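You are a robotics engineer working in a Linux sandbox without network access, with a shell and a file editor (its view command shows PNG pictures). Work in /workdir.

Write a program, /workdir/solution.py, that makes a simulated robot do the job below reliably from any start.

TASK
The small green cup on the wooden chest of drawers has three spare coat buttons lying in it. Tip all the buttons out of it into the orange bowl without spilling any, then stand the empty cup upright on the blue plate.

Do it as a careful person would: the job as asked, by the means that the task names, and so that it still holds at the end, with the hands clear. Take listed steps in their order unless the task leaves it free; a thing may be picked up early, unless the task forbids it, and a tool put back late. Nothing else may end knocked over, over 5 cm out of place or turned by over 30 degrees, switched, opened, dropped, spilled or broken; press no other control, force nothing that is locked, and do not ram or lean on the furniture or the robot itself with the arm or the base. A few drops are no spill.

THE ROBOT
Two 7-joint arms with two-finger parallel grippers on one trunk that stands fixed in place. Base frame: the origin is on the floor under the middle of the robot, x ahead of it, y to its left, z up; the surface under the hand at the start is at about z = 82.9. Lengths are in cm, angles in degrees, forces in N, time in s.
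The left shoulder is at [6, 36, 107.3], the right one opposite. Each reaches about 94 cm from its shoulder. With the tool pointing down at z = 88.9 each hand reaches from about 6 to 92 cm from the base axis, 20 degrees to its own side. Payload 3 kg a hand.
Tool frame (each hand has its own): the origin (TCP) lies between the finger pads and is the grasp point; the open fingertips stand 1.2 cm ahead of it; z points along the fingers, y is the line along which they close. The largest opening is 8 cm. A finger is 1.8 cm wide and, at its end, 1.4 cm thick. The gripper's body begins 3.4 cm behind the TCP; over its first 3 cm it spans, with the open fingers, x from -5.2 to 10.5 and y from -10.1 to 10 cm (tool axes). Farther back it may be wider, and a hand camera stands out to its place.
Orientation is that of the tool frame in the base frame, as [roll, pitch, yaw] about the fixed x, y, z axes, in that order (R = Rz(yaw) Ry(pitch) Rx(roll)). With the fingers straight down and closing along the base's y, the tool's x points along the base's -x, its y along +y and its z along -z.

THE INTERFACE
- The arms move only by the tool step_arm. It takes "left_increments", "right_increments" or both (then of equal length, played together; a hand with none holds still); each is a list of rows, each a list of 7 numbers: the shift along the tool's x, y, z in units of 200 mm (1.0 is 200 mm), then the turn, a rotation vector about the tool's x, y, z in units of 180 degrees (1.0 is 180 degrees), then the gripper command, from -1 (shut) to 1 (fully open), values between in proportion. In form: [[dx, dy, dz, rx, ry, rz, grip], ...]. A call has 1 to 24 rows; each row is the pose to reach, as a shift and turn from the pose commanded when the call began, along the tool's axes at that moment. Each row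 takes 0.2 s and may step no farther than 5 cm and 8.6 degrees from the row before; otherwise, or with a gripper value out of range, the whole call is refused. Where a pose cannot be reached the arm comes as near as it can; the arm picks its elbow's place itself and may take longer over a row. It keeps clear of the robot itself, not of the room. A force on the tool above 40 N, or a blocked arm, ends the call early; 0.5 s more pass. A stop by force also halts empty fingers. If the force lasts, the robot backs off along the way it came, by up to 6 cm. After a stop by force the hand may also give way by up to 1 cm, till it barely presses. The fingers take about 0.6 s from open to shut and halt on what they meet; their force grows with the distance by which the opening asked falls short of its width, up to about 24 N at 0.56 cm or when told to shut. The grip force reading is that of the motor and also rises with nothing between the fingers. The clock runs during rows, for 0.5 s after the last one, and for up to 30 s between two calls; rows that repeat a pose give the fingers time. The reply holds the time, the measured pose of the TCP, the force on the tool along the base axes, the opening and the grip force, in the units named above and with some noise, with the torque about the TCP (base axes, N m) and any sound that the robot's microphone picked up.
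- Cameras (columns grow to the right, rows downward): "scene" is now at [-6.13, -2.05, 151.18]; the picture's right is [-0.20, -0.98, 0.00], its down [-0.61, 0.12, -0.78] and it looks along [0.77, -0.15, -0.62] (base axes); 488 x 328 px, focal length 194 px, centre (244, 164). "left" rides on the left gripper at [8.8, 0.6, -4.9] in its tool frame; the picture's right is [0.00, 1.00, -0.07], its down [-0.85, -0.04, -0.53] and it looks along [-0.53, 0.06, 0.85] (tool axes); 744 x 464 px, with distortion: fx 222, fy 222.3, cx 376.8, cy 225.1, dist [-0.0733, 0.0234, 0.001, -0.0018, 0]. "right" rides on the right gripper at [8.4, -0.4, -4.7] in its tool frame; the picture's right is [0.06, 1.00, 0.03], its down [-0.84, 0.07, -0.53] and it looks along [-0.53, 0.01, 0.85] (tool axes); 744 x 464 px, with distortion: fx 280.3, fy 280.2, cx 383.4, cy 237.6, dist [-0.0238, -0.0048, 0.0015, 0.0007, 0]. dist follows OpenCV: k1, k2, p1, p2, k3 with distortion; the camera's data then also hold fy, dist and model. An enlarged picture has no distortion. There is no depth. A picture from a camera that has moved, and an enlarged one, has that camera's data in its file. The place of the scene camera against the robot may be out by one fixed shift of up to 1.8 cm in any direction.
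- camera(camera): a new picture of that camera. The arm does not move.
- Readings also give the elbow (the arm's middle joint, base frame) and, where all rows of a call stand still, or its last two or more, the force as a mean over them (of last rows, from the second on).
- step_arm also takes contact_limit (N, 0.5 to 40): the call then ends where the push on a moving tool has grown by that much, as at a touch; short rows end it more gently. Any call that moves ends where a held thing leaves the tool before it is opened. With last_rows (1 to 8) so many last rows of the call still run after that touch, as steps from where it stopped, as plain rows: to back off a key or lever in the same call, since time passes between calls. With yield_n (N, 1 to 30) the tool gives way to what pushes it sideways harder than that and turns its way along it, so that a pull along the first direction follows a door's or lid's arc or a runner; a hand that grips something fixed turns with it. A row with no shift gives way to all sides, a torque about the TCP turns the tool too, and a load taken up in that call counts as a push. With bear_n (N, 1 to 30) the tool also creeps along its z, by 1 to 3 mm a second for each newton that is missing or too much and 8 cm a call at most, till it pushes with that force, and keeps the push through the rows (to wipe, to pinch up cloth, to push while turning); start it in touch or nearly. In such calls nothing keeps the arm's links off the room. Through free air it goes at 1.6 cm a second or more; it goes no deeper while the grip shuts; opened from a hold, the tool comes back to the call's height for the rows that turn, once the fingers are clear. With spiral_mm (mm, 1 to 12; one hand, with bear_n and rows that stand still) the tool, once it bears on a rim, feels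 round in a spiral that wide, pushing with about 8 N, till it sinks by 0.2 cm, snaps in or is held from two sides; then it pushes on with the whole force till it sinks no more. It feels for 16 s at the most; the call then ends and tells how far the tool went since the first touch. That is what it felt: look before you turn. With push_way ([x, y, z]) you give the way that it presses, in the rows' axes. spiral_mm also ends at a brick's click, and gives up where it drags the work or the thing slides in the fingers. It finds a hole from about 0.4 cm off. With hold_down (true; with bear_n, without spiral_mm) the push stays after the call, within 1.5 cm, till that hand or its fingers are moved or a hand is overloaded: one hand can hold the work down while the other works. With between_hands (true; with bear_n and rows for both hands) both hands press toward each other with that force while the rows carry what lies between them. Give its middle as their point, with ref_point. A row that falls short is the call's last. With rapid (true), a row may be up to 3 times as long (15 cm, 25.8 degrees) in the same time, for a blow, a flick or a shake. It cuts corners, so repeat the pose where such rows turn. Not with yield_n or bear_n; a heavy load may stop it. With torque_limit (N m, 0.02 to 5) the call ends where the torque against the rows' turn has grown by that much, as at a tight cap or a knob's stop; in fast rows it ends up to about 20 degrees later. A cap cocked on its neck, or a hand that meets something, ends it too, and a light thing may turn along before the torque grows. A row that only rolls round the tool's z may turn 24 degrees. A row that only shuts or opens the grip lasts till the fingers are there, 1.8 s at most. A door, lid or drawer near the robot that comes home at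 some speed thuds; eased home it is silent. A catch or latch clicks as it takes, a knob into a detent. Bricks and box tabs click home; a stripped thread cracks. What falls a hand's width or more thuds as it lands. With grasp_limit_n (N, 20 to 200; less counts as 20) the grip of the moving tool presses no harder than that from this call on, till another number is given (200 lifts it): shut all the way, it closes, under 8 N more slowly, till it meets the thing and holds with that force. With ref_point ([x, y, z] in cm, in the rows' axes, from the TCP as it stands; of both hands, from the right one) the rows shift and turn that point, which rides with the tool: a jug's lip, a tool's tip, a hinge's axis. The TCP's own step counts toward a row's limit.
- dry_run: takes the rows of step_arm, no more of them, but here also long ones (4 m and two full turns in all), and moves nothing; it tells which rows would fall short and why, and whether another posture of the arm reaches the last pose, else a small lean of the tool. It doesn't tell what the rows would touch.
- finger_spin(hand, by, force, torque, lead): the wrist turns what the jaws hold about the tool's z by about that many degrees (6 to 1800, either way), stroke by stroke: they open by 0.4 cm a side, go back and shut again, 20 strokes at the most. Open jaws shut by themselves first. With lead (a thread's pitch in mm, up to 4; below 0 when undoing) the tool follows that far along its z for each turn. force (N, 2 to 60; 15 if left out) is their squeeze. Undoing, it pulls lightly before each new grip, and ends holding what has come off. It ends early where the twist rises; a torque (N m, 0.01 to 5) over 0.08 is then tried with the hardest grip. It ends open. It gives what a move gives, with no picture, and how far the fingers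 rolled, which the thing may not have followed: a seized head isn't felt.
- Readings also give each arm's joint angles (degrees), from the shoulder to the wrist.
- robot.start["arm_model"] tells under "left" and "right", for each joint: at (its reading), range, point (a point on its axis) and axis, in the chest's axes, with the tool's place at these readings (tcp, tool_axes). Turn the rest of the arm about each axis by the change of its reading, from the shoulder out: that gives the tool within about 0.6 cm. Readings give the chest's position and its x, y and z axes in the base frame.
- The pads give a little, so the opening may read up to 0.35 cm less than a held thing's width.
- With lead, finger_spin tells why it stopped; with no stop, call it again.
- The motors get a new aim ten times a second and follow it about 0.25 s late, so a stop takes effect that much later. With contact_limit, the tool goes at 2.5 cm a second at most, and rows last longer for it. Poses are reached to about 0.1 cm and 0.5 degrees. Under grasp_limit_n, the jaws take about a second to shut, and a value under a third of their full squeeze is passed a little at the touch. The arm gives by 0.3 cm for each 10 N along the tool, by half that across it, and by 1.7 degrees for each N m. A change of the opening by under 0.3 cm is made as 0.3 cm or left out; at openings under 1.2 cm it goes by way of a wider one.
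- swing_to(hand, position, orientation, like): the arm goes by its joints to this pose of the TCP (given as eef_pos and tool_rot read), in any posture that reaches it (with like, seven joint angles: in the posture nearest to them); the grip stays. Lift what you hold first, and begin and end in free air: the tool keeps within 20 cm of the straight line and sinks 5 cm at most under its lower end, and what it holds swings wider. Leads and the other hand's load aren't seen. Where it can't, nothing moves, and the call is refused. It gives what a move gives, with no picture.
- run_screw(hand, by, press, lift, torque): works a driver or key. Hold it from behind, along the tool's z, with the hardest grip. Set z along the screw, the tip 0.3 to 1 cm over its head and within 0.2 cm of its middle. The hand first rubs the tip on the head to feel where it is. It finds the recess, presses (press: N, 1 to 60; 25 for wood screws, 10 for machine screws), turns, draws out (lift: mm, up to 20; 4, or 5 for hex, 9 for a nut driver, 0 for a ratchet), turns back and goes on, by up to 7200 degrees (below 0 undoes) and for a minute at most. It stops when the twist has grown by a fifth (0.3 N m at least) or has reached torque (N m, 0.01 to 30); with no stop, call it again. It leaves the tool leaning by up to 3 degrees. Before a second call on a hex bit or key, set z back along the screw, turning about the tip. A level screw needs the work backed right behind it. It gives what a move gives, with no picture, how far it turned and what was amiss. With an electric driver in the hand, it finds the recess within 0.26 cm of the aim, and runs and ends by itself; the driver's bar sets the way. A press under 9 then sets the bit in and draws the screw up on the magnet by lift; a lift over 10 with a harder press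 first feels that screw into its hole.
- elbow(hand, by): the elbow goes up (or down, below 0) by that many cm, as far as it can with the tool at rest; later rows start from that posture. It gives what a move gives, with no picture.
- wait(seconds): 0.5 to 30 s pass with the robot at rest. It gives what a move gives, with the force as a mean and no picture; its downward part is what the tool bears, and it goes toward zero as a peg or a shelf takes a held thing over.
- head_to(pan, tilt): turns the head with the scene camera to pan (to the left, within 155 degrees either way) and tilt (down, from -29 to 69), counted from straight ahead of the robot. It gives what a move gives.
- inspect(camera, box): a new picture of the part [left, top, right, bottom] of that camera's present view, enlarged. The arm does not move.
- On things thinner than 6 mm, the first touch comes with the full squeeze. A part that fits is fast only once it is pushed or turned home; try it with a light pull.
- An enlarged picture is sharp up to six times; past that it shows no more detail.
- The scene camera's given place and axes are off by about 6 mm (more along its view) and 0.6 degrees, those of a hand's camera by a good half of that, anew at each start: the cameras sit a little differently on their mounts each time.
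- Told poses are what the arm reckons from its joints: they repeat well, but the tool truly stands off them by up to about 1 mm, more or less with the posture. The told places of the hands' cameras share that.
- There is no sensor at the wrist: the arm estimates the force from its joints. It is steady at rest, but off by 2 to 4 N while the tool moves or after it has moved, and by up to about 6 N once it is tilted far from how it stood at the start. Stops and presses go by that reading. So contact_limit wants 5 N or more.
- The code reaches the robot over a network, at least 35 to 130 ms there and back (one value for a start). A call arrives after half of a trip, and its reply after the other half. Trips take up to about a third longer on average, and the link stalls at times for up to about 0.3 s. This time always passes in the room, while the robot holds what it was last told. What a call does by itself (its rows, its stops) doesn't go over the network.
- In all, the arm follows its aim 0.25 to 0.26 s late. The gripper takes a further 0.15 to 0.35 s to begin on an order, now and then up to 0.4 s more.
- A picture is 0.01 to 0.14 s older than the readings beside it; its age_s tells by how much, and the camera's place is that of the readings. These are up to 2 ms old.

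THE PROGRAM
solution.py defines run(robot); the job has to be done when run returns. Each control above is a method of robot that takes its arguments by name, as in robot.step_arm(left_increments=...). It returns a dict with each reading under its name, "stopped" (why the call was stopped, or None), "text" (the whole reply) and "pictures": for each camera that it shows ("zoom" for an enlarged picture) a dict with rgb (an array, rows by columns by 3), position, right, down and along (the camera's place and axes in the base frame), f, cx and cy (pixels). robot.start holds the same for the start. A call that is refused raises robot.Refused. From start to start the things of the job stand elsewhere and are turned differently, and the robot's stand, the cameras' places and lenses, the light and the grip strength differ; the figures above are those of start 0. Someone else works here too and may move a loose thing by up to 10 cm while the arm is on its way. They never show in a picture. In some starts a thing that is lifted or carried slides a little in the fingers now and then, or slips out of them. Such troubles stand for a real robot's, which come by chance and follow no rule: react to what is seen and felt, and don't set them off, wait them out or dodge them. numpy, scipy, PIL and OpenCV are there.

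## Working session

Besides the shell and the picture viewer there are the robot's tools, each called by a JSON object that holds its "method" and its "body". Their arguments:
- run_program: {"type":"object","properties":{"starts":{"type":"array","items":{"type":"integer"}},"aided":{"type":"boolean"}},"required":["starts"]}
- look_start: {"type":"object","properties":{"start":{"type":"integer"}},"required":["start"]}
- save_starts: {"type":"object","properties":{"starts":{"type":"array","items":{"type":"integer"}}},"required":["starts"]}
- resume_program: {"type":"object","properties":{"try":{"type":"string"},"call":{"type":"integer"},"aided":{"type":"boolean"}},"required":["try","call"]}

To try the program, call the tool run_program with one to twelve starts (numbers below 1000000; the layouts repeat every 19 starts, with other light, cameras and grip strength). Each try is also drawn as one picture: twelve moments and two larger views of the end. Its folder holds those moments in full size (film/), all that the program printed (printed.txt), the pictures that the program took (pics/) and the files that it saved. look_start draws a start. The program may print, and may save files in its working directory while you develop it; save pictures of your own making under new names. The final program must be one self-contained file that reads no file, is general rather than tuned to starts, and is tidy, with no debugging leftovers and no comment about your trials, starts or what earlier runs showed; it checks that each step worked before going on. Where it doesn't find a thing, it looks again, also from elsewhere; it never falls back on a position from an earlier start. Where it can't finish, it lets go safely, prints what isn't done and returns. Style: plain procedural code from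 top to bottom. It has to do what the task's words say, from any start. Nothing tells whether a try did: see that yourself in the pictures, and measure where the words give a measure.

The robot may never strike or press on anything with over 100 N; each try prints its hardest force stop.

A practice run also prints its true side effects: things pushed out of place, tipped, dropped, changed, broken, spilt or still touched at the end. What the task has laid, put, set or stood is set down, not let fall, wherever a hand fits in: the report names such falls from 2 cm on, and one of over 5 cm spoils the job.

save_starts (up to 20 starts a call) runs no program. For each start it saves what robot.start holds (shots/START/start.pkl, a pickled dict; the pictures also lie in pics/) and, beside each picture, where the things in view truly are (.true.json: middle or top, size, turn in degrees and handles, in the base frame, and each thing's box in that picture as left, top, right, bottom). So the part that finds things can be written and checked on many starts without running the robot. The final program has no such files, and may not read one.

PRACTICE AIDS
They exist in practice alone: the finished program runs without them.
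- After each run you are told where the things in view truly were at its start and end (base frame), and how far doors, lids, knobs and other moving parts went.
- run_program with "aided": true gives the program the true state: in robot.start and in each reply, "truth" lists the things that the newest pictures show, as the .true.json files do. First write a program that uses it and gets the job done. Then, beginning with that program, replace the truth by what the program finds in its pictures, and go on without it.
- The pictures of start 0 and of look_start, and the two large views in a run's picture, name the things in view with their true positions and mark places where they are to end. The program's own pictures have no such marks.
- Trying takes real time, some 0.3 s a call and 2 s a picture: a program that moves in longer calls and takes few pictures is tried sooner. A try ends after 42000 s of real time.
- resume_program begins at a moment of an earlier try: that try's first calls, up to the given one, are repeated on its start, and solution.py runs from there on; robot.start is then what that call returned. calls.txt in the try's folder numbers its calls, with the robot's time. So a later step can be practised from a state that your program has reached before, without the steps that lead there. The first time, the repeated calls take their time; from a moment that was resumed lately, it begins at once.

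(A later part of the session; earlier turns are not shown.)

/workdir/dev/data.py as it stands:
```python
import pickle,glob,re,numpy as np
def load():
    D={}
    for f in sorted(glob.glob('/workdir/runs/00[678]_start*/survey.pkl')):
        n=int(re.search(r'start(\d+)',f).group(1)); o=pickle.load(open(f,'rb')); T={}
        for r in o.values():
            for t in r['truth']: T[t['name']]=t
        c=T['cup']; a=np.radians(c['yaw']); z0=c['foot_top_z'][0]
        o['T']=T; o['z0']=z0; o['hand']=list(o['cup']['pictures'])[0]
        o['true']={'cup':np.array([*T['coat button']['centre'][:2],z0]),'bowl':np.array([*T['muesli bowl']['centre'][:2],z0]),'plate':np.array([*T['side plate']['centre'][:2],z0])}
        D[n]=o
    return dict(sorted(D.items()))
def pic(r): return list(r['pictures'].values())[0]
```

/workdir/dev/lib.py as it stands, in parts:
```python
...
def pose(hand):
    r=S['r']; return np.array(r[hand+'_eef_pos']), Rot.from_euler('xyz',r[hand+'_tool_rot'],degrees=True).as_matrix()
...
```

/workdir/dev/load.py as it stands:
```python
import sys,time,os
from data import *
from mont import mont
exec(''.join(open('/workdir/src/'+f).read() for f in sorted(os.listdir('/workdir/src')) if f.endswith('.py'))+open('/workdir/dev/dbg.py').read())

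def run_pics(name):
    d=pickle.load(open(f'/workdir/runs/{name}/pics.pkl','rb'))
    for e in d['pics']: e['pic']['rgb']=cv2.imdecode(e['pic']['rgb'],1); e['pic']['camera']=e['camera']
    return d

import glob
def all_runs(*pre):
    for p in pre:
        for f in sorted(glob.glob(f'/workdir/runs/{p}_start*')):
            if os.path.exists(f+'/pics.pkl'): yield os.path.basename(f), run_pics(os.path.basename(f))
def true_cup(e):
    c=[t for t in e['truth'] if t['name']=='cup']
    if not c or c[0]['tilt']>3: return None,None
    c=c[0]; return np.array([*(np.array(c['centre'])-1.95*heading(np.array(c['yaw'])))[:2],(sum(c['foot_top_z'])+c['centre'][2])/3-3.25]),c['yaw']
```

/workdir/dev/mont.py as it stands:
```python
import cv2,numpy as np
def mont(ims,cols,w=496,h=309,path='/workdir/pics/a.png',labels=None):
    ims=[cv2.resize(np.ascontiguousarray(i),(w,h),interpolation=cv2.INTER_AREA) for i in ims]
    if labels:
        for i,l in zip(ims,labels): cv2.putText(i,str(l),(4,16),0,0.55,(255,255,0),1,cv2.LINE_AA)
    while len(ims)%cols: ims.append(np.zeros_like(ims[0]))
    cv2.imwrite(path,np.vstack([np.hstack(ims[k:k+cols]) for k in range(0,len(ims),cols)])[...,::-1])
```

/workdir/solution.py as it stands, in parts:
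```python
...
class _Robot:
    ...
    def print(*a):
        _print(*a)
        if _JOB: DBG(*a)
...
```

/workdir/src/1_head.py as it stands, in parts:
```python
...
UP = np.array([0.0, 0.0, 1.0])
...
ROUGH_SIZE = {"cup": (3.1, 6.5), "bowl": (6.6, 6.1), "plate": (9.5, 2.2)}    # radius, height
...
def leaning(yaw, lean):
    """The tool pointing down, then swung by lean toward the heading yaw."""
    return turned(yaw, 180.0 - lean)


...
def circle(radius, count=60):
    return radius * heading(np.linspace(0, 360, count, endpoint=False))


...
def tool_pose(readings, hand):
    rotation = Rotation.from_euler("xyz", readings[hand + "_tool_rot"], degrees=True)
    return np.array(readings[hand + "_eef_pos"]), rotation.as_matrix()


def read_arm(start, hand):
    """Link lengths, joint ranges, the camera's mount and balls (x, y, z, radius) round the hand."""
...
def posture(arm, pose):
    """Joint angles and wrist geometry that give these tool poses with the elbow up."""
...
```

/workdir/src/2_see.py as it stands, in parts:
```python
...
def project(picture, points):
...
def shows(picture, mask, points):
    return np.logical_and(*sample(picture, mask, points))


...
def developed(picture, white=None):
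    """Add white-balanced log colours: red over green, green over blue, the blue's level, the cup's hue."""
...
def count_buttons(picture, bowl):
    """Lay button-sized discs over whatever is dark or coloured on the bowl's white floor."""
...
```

View /workdir/pics/a.png

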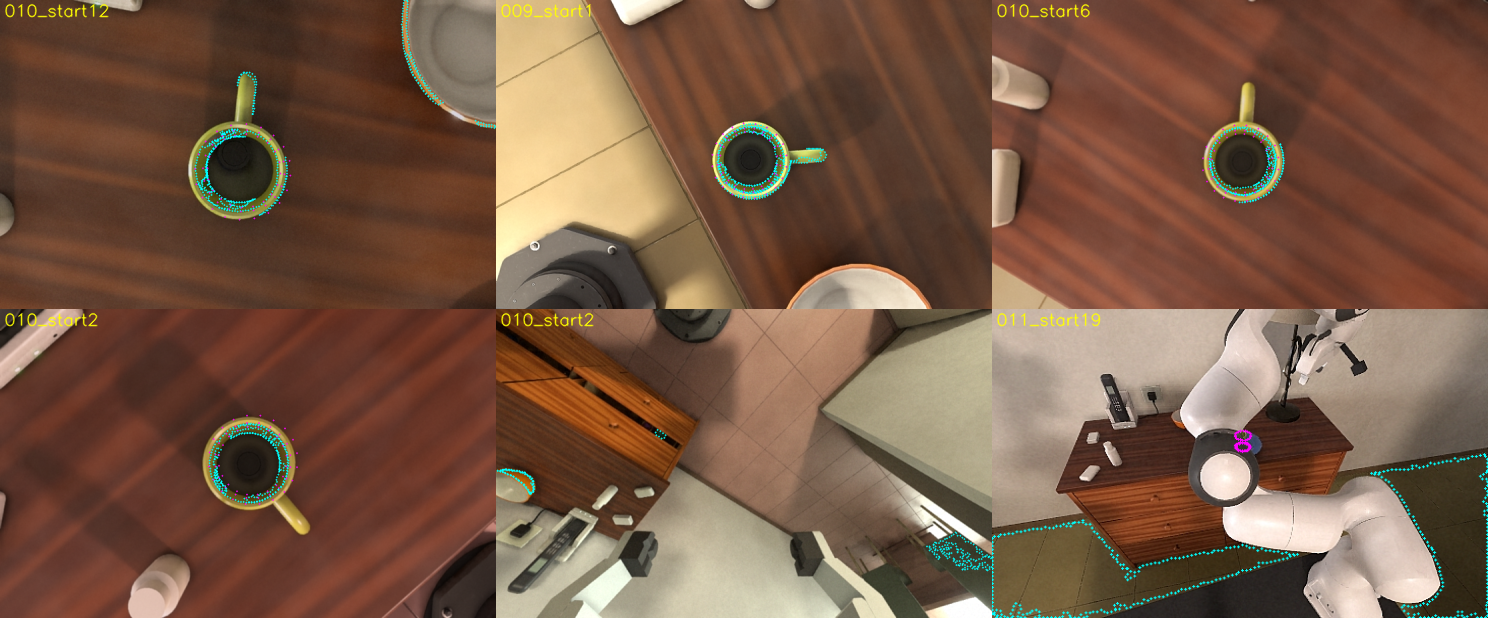

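```bash
cd /workdir && grep -v ' pic ' runs/010_start5/log.txt | grep -B12 -A4 'was blocked' | grep -v -E 'held|sight' | cut -c1-150; for f in runs/01[01]_start*/log.txt; do echo $(dirname $f | cut -c10-) $(grep -o 'dq [0-9]*' $f | awk '$2>45{n++} {if($2>m)m=$2} END{print n+0"/"NR, m}'); done | tr '\n' ';'; grep -h recheck runs/01[01]_start*/log.txt | sed 's/array//g;s/  */ /g' | cut -c10-90 | tr '\n' ';'
```

```text
  pour cost 7.22 5.87
      t 225.7 r [53.93 -5.18 95.39] w 6.26 33.9 F [3.7 0.3 1.7] q [  43   40  -24   81   30  106 -165] dq 24.0 
  recheck bowl [(0.71, array([0.6, 0. ])), (0.71, array([0.6 , 0.14]))]
      t 230.6 r [57.1  -5.26 95.44] w 6.26 33.5 F [-0.3  0.8 -0.4] q [ 101   31  -71  138  -23   -4 -114] dq 71.0 
  recheck bowl [(0.83, array([0.6, 0. ])), (0.52, array([-7.5 , -7.06]))]
False False
      t 234.5 r [55.53 -5.25 95.5 ] w 6.28 33.5 F [ 0.8  3.3 -1.4] q [116  72 -78 145  -3 -25 -99] dq 122.0  heard: thud
      t 237.6 r [54.24 -5.3  95.47] w 6.28 33.5 F [ 2.1  5.2 -0.1] q [ 121   98  -64  138   58  -26 -125] dq 191.0 stopped in row 13 (right hand): the
Trouble: stopped in row 13 (right hand): the arm was blocked; the commanded pose is now the measured one
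      t 242.5 r [57.69 10.39 96.17] w 6.28 33.9 F [-0.1 -0.7 -2.3] q [  94   40  -56  106   35   35 -138] dq 56.0 
      t 246.6 r [50.36 13.71 91.37] w 6.28 33.8 F [3.6 0.6 1.2] q [  60   47  -32   81   62   92 -137] dq 32.0 
      t 248.2 r [50.24 13.66 89.27] w 6.28 34.2 F [ 2.1 -0.3  1.5] q [  59   48  -31   82   62   90 -138] dq 31.0 
      t 251.3 r [50.26 13.64 87.43] w 6.28 34.1 F [2.3 0.1 3.4] q [  58   50  -30   81   62   90 -139] dq 30.0 stopped in row 12 (right hand): the for
start0 16/70 176;start10 0/74 26;start12 24/128 149;start13 1/48 46;start14 3/29 79;start2 0/30 45;start3 0/45 39;start4 0/47 44;start5 10/94 191;start6 0/42 33;start7 0/47 45;start8 0/46 45;start19 40/75 159;start38 4/28 84;bowl [(0.6, ([ 0.6, -1.2])), (0.4, ([ 0.07, -1.2 ]))];bowl [(0.29, ([ 0.6, -1.5])), (0.25, ([-8.03, 3.3 ]))];bowl [(0.19, ([ 0.6, -2.4])), (0.42, ([-12.6, 0.3]))];bowl [(0.4, ([13.5, -2.4])), (0.44, ([-3.9, 0.9]))];bowl [(0.15, ([14.7, -3.9])), (0.29, ([-3.6, 0.3]))];bowl [(0.25, ([ 0.6, -2.1])), (0.44, ([-9.6, -0.6]))];bowl [(0.31, ([10.2, -0.9])), (0.46, ([-3. , 0.6]))];bowl [(0.42, ([13.2, -1.8])), (0.44, ([-3.3, 0. ]))];bowl [(0.21, ([14.7, 0.3])), (0.25, ([-3. , -1.8]))];bowl [(0.31, ([ 0.6, -2.4])), (0.48, ([-8.69, -1.2 ]))];bowl [(0.31, ([ 9.6, -0.9])), (0.38, ([-5.39, -6.6 ]))];bowl [(0.54, ([14.7, 6.6])), (0.42, ([-3.59, -4.8 ]))];bowl [(0.79, ([0.3, 0. ])), (0.75, ([-0.3, 0. ]))];bowl [(0.96, ([ 0.3, -0.3])), (0.58, ([-0.6, 0. ]))];plate [(0.15, ([-2.1, 2.1])), (0.38, ([ 0.47, -0.13]))];bowl [(0.79, ([0., 0.])), (0.81, ([ 0.5, -0.3]))];bowl [(1.0, ([ 0. , -0.3])), (0.35, ([-9.7, -0.9]))];plate [(0.77, ([0. , 1.2])), (0.77, ([-0.4, 0. ]))];bowl [(0.54, ([ 0.6, -0.3])), (0.58, ([ 0.3, -0.1]))];bowl [(0.48, ([ 0.9, -0.6])), (0.67, ([-0.3, -0.4]))];bowl [(0.52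, ([ 0.6, -0.3])), (0.67, ([ 0. , -0.1]))];plate [(0.23, ([-0.3, 5.4])), (0.62, ([-0.6, 0.8]))];bowl [(0.71, ([-0.9, 0.6])), (0.77, ([-1.01, 0.17]))];bowl [(1.0, ([-0.9, 0.9])), (0.44, ([-1.91, 0.17]))];plate [(0.27, ([0.9, 0.9])), (0.71, ([-1.61, -0.43]))];plate [(0.38, ([-0.6, 2.7])), (0.71, ([-1.61, -0.43]))];bowl [(0.71, ([0.6, 0. ])), (0.71, ([0.6 , 0.14]))];bowl [(0.83, ([0.6, 0. ])), (0.52, ([-7.5 , -7.06]))];bowl [(0.62, ([0.6, 0.3])), (0.75, ([ 1.3, -0.3]))];bowl [(0.88, ([0.6, 0. ])), (0.54, ([ 1. , -0.3]))];plate [(0.85, ([0. , 0.6])), (0.83, ([-0.2, -0.6]))];bowl [(0.81, ([0. , 0.3])), (0.71, ([ 0.39, -0.59]))];bowl [(1.0, ([0. , 0.3])), (0.81, ([ 0.39, -0.59]))];plate [(0.46, ([-1.5, 2.1])), (0.71, ([-0.51, 0.01]))];bowl [(0.75, ([ 0.6, -0.3])), (0.71, ([0.98, 0. ]))];bowl [(0.85, ([ 0.6, -0.3])), (0.48, ([0.68, 0. ]))];plate [(0.75, ([-0.6, 0.6])), (0.79, ([-0.22, 0.3 ]))];bowl [(0.69, ([-0.3, 0. ])), (0.73, ([-0.06, 0. ]))];bowl [(1.0, ([-0.3, 0. ])), (0.4, ([-2.76, -3. ]))];plate [(0.73, ([-0.3, 1.2])), (0.75, ([-0.96, 0. ]))];bowl [(0.58, ([ 0.6, -1.2])), (0.33, ([-4.42, 4.91]))];bowl [(0.67, ([ 0.6, -0.9])), (0.65, ([0.98, 0.11]))];plate [(0.77, ([-0.6, 0. ])), (0.29, ([-0.52, -0.19]))];bowl [(0.6, ([0.6, 0.3])), (0.67, ([ 1.12, -0.06]))];bowl [(0.71, ([0.3, 0.3])), (0.46, ([-8.48, -2.16]))];plate [(0.73, ([-0.3, 1.8])), (0.79, ([-0.38, 0.24]))];
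```

```bash
cd /workdir && cat src/1_head.py > solution.py && cat >> solution.py <<'E'
np.set_printoptions(precision=1,suppress=True,linewidth=200)
def run(robot):
    arm=read_arm(robot.start,'right'); t=[0]; z=82.0
    def sw(hand,pose,arm=arm):
        q=posture(arm,pose)['joints']
        try: r=robot.swing_to(hand=hand,position=pose[0].tolist(),orientation=Rotation.from_matrix(pose[1]).as_euler('xyz',degrees=True).tolist(),like=q.tolist())
        except robot.Refused as e: print('REF',e); return
        p=tool_pose(r,hand); print(round(r['time']-t[0],1),q.round(),(r[hand+'_joint angles']-q).round(),round(norm(p[0]-pose[0]),2),r['stopped'] or ''); t[0]=r['time']; return r
    sw('left',(np.array([36,36,122.]),leaning(-40.,15.)),read_arm(robot.start,'left'))
    sw('right',(np.array([54,-5,z+30]),leaning(120.,45.)))
    sw('right',(np.array([54,-5,z+20]),leaning(120.,45.)))
    for l in [45,25,5,-15,-35,-55,-60,-65,-85]: r=sw('right',(np.array([54,-5,z+12]),leaning(120.,float(l))))
    sw('right',(np.array([54,-5,z+15]),leaning(120.,-30.)))
    sw('right',(np.array([54,-5,z+5.5]),leaning(120.,-20.)))
    r=robot.elbow(hand='right',by=-4); print(r['time']-t[0],r['right_joint angles'],r['right_eef_pos'],r['right_elbow'])
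    r=robot.elbow(hand='right',by=20); print(r['time']-t[0],r['right_joint angles'],r['right_eef_pos'],r['right_elbow'])
E
```

```text
(no output)
```

{"method": "run_program", "body": {"starts": [5], "aided": true}}

```text
start 5: the program crashed; ended at 0 s after 0 calls; force stops 0; side effects: none; picture: runs/012_start5/film.png
truly, at the start (base frame, cm): cup middle [68.3, 13.2, 85.3], turned -3.0 degrees; muesli bowl middle [54.2, -5.1, 85.1], turned 130.0 degrees; coat button middle [66.4, 13.3, 83.9], turned -23.0 degrees; side plate middle [87.2, -12.0, 83.1], turned -126.0 degrees; cordless phone middle [65.7, 25.7, 95.7], turned -46.0 degrees; hand cream bottle middle [42.9, 7.8, 86.7], turned -126.0 degrees; phone charger middle [66.3, 26.2, 90.0], turned -46.0 degrees; phone charger plug middle [80.7, 20.7, 92.5], turned -46.0 degrees; travel adapter middle [56.6, 34.2, 83.1], turned -173.0 degrees; earphone case middle [33.2, 13.6, 83.0], turned 164.0 degrees; phone charger cord middle [77.3, 20.8, 84.2]
truly, at the end (base frame, cm): cup middle [68.3, 13.2, 85.3], turned -3.0 degrees; muesli bowl middle [54.2, -5.1, 85.1], turned 130.0 degrees; coat button middle [66.4, 13.3, 83.9], turned -23.0 degrees; side plate middle [87.2, -12.0, 83.1], turned -126.0 degrees; cordless phone middle [65.7, 25.7, 95.7], turned -46.0 degrees; hand cream bottle middle [42.9, 7.8, 86.7], turned -126.0 degrees; phone charger middle [66.3, 26.2, 90.0], turned -46.0 degrees; phone charger plug middle [80.7, 20.7, 92.5], turned -46.0 degrees; travel adapter middle [56.6, 34.2, 83.1], turned -173.0 degrees; earphone case middle [33.2, 13.6, 83.0], turned 164.0 degrees; phone charger cord middle [77.3, 20.8, 84.2]
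Traceback (most recent call last):
  File "solution.py", line 179, in run
    arm=read_arm(robot.start,'right'); t=[0]; z=82.0
  File "solution.py", line 121, in read_arm
    lens = compose(inverse(tool_pose(start, hand)), (camera["position"], camera_axes(camera)))
                                                                         ^^^^^^^^^^^
NameError: name 'camera_axes' is not defined
```

```bash
cd /workdir && cat src/2_see.py >> solution.py
```

```text
(no output)
```

{"method": "run_program", "body": {"starts": [5], "aided": true}}

```text
start 5: the program ran to its end; ended at 25 s after 16 calls; force stops 0; side effects: none; picture: runs/013_start5/film.png
truly, at the start (base frame, cm): cup middle [68.3, 13.2, 85.3], turned -3.0 degrees; muesli bowl middle [54.2, -5.1, 85.1], turned 130.0 degrees; coat button middle [66.4, 13.3, 83.9], turned -23.0 degrees; side plate middle [87.2, -12.0, 83.1], turned -126.0 degrees; cordless phone middle [65.7, 25.7, 95.7], turned -46.0 degrees; hand cream bottle middle [42.9, 7.8, 86.7], turned -126.0 degrees; phone charger middle [66.3, 26.2, 90.0], turned -46.0 degrees; phone charger plug middle [80.7, 20.7, 92.5], turned -46.0 degrees; travel adapter middle [56.6, 34.2, 83.1], turned -173.0 degrees; earphone case middle [33.2, 13.6, 83.0], turned 164.0 degrees; phone charger cord middle [77.3, 20.8, 84.2]
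truly, at the end (base frame, cm): cup middle [68.3, 13.2, 85.3], turned -3.0 degrees; muesli bowl middle [54.2, -5.1, 85.1], turned 130.0 degrees; coat button middle [66.4, 13.3, 83.9], turned -23.0 degrees; side plate middle [87.2, -12.0, 83.1], turned -126.0 degrees; hand cream bottle middle [42.9, 7.8, 86.7], turned -126.0 degrees; top left pine drawer middle [52.1, -2.0, 64.3], slid to 4.42 (shut 0.0, open 31.4); earphone case middle [33.2, 13.6, 83.0], turned 164.0 degrees; tealight middle [63.9, -16.3, 59.4], turned 28.0 degrees; cordless phone middle [65.7, 25.7, 95.7], turned -46.0 degrees; phone charger middle [66.3, 26.2, 90.0], turned -46.0 degrees; phone charger cord middle [77.3, 20.8, 84.2]; phone charger plug middle [80.7, 20.7, 92.5], turned -46.0 degrees; travel adapter middle [56.6, 34.2, 83.1], turned -173.0 degrees
truly, parts that move: top left pine drawer slides from 0 (shut) to 314 (open) mm: 44.2 at the start, 44.2 to 44.2 on the way, 44.2 at the end
2.4 [ -7. -55.   0. 145.  11.  80. -48.] [ 1. -0. -1.  0. -0. -0.  1.] 0.05 
3.6 [  19.    6.    0.  109.   45.   80. -115.] [-2.  0.  2.  0. -0. -0.  0.] 0.05 
1.1 [  20.   12.    0.  115.   48.   71. -123.] [-3. -0.  3.  0. -0. -0.  0.] 0.06 
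1.0 [  21.   19.    0.  116.   51.   64. -130.] [-4. -0.  4.  0. -1. -1.  1.] 0.04 
1.3 [  27.   15.    0.  120.   33.   51. -115.] [-2. -0.  2.  0. -1. -0.  0.] 0.06 
1.4 [ 32.  13.   0. 122.   7.  45. -93.] [ 2.  0. -2. -0.  0.  0. -0.] 0.07 
1.5 [ 36.  15.   0. 120. -20.  49. -70.] [-1.  0.  1.  0. -1. -0.  1.] 0.07 
1.3 [ 42.  18.   0. 116. -40.  61. -54.] [ 1. -0. -1.  0.  0. -0. -0.] 0.09 
1.2 [ 48.  25.   0. 111. -53.  76. -44.] [-0. -0.  0. -0.  0.  0. -0.] 0.07 
1.0 [ 49.  27.   0. 109. -56.  81. -42.] [ 0. -0. -0. -0.  0. -0.  0.] 0.05 
0.9 [ 50.  29.   0. 108. -59.  85. -40.] [ 1. -0. -1.  0.  0. -0. -0.] 0.07 
1.2 [ 54.  38.   0. 103. -68. 101. -36.] [ 0. -0. -0. -0.  0. -0. -0.] 0.08 
1.8 [ 41.  14.   0. 116. -34.  60. -59.] [-1.  0.  1. -0. -0.  0.  0.] 0.04 
1.2 [ 37.  22.   0. 120. -29.  44. -61.] [-2.  0.  2. -0. -1.  1.  1.] 0.04 
2.1000000000000014 [-14.1, 37.1, 56.1, 116.4, -59.9, 62.5, -43.7] [54.04, -5.04, 87.54] [29.7, -34.9, 129.69]
3.8000000000000007 [20.0, 23.3, 17.7, 118.8, -37.5, 48.1, -55.8] [53.98, -4.95, 87.52] [23.69, -26.89, 133.19]
```

```bash
cd /workdir/dev && cat > t11.py <<'E'
from load import *
def bare(p,name,place,margin,thr):
    r,h=ROUGH_SIZE[name]
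    return shows(p,p['red']>thr,place+circle(r-margin)+h*UP).mean()
E=[]
for r,d in all_runs('009','010','011'):
    P=d['pics']
    for k,e in enumerate(P):
        if 'dish_moved' in e['stack'] and e['camera']!='scene':
            name='plate' if 'set_down' in e['stack'] else 'bowl'; j=e['job']
            tr=[t for x in P[:3] for t in x['truth'] if t['name'].endswith(name)][0]['centre']
            if norm((j[name]-tr)[:2])>1.5: continue
            E.append((r,k,name,j[name],developed(e['pic']),developed(P[k+1]['pic']),j['scene error']))
for margin in (1.2,1.6,2.0):
  for thr in (0.15,0.2,0.25):
    f=lambda e,s:(bare(e[4],e[2],e[3]+s,margin,thr),bare(e[5],e[2],e[3]+e[6]+s,margin,thr))
    z=np.array([f(e,0) for e in E]); print(margin,thr,'null max',np.sort(z[:,0])[-3:],np.sort(z[:,1])[-3:],[(m,round(np.mean([max(f(e,s))>0.12 for e in E for s in circle(m,8)]),2)) for m in (2,3,5,8)])
ims=[];L=[]
for e in sorted(E,key=lambda e:-bare(e[4],e[2],e[3],1.6,.2))[:4]+[e for e in E if 'start12' in e[0] or 'start13' in e[0]][-4:]:
  for p,pl in ((e[4],e[3]),(e[5],e[3]+e[6])):
    r,h=ROUGH_SIZE[e[2]]; im=cv2.resize(p['rgb'],None,fx=3,fy=3); U=project(p,pl+circle(r-1.6)+h*UP)*3+1
    for u in U: cv2.circle(im,tuple(int(x) for x in u),1,(255,0,255),-1)
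    c=U.mean(0).astype(int); im=cv2.copyMakeBorder(im,200,200,200,200,0); ims.append(im[c[1]+60:c[1]+340,c[0]+14:c[0]+386]); L.append(e[0][4:])
mont(ims,4,372,280,labels=L)
E
python t11.py
```

```text
1.2 0.15 null max [0.27 0.28 0.33] [0.13 0.13 0.15] [(2, 0.88), (3, 0.92), (5, 0.92), (8, 0.92)]
1.2 0.2 null max [0.22 0.23 0.25] [0.02 0.1  0.13] [(2, 0.79), (3, 0.9), (5, 0.92), (8, 0.9)]
1.2 0.25 null max [0.13 0.17 0.18] [0.   0.08 0.1 ] [(2, 0.72), (3, 0.88), (5, 0.92), (8, 0.89)]
1.6 0.15 null max [0.18 0.2  0.23] [0.02 0.1  0.1 ] [(2, 0.75), (3, 0.91), (5, 0.92), (8, 0.91)]
1.6 0.2 null max [0.1  0.12 0.17] [0.   0.07 0.1 ] [(2, 0.65), (3, 0.87), (5, 0.91), (8, 0.9)]
1.6 0.25 null max [0.03 0.07 0.08] [0.   0.05 0.07] [(2, 0.53), (3, 0.83), (5, 0.9), (8, 0.89)]
2.0 0.15 null max [0.08 0.08 0.12] [0.03 0.07 0.07] [(2, 0.54), (3, 0.84), (5, 0.92), (8, 0.9)]
2.0 0.2 null max [0.05 0.07 0.1 ] [0.   0.03 0.03] [(2, 0.39), (3, 0.81), (5, 0.91), (8, 0.9)]
2.0 0.25 null max [0.   0.03 0.05] [0.   0.02 0.03] [(2, 0.28), (3, 0.76), (5, 0.89), (8, 0.89)]
```

View /workdir/pics/a.png

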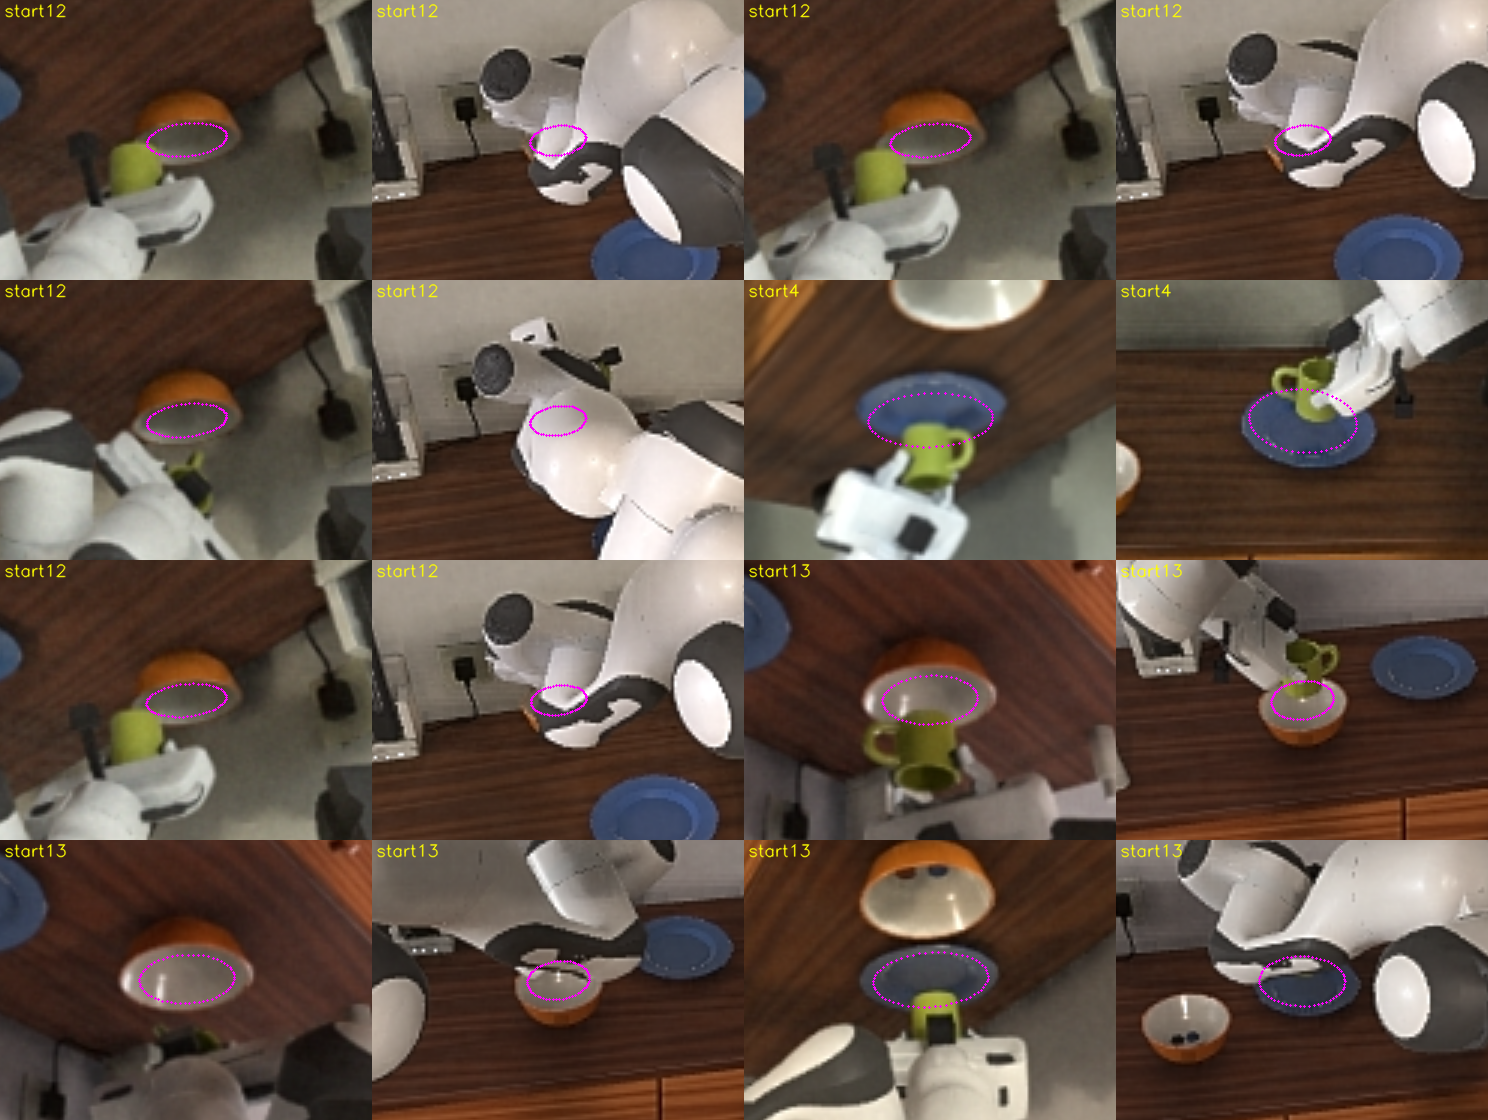

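```bash
cd /workdir/dev && cat >> load.py <<'E'
def dev_pic(d,k):
    e=d['pics'][k]
    return developed(e['pic'],developed(d['pics'][k-1]['pic'])['white'] if e['kind']=='inspect' else None)
def crop(p,c,r,n=240):
    u=project(p,c); h=int(r*p['f']/norm(c-p['position'])); im=cv2.copyMakeBorder(p['rgb'],600,600,600,600,0); u=u.astype(int)+600
    return cv2.resize(im[u[1]-h:u[1]+h,u[0]-h:u[0]+h],(n,n))
E
cat > t12.py <<'E'
from load import *
ims=[];L=[]
for r,d in all_runs(*sys.argv[1:]):
    for k,e in enumerate(d['pics']):
        if e['kind']=='inspect' and 'pour' in e['stack']:
            p=dev_pic(d,k); ims.append(crop(p,e['job']['bowl']+3*UP,9)); L.append(f"{r[4:]} {count_buttons(p,e['job']['bowl'])}")
mont(ims,6,240,240,labels=L)
E
python t12.py 009 010 011
```

```text
(no output)
```

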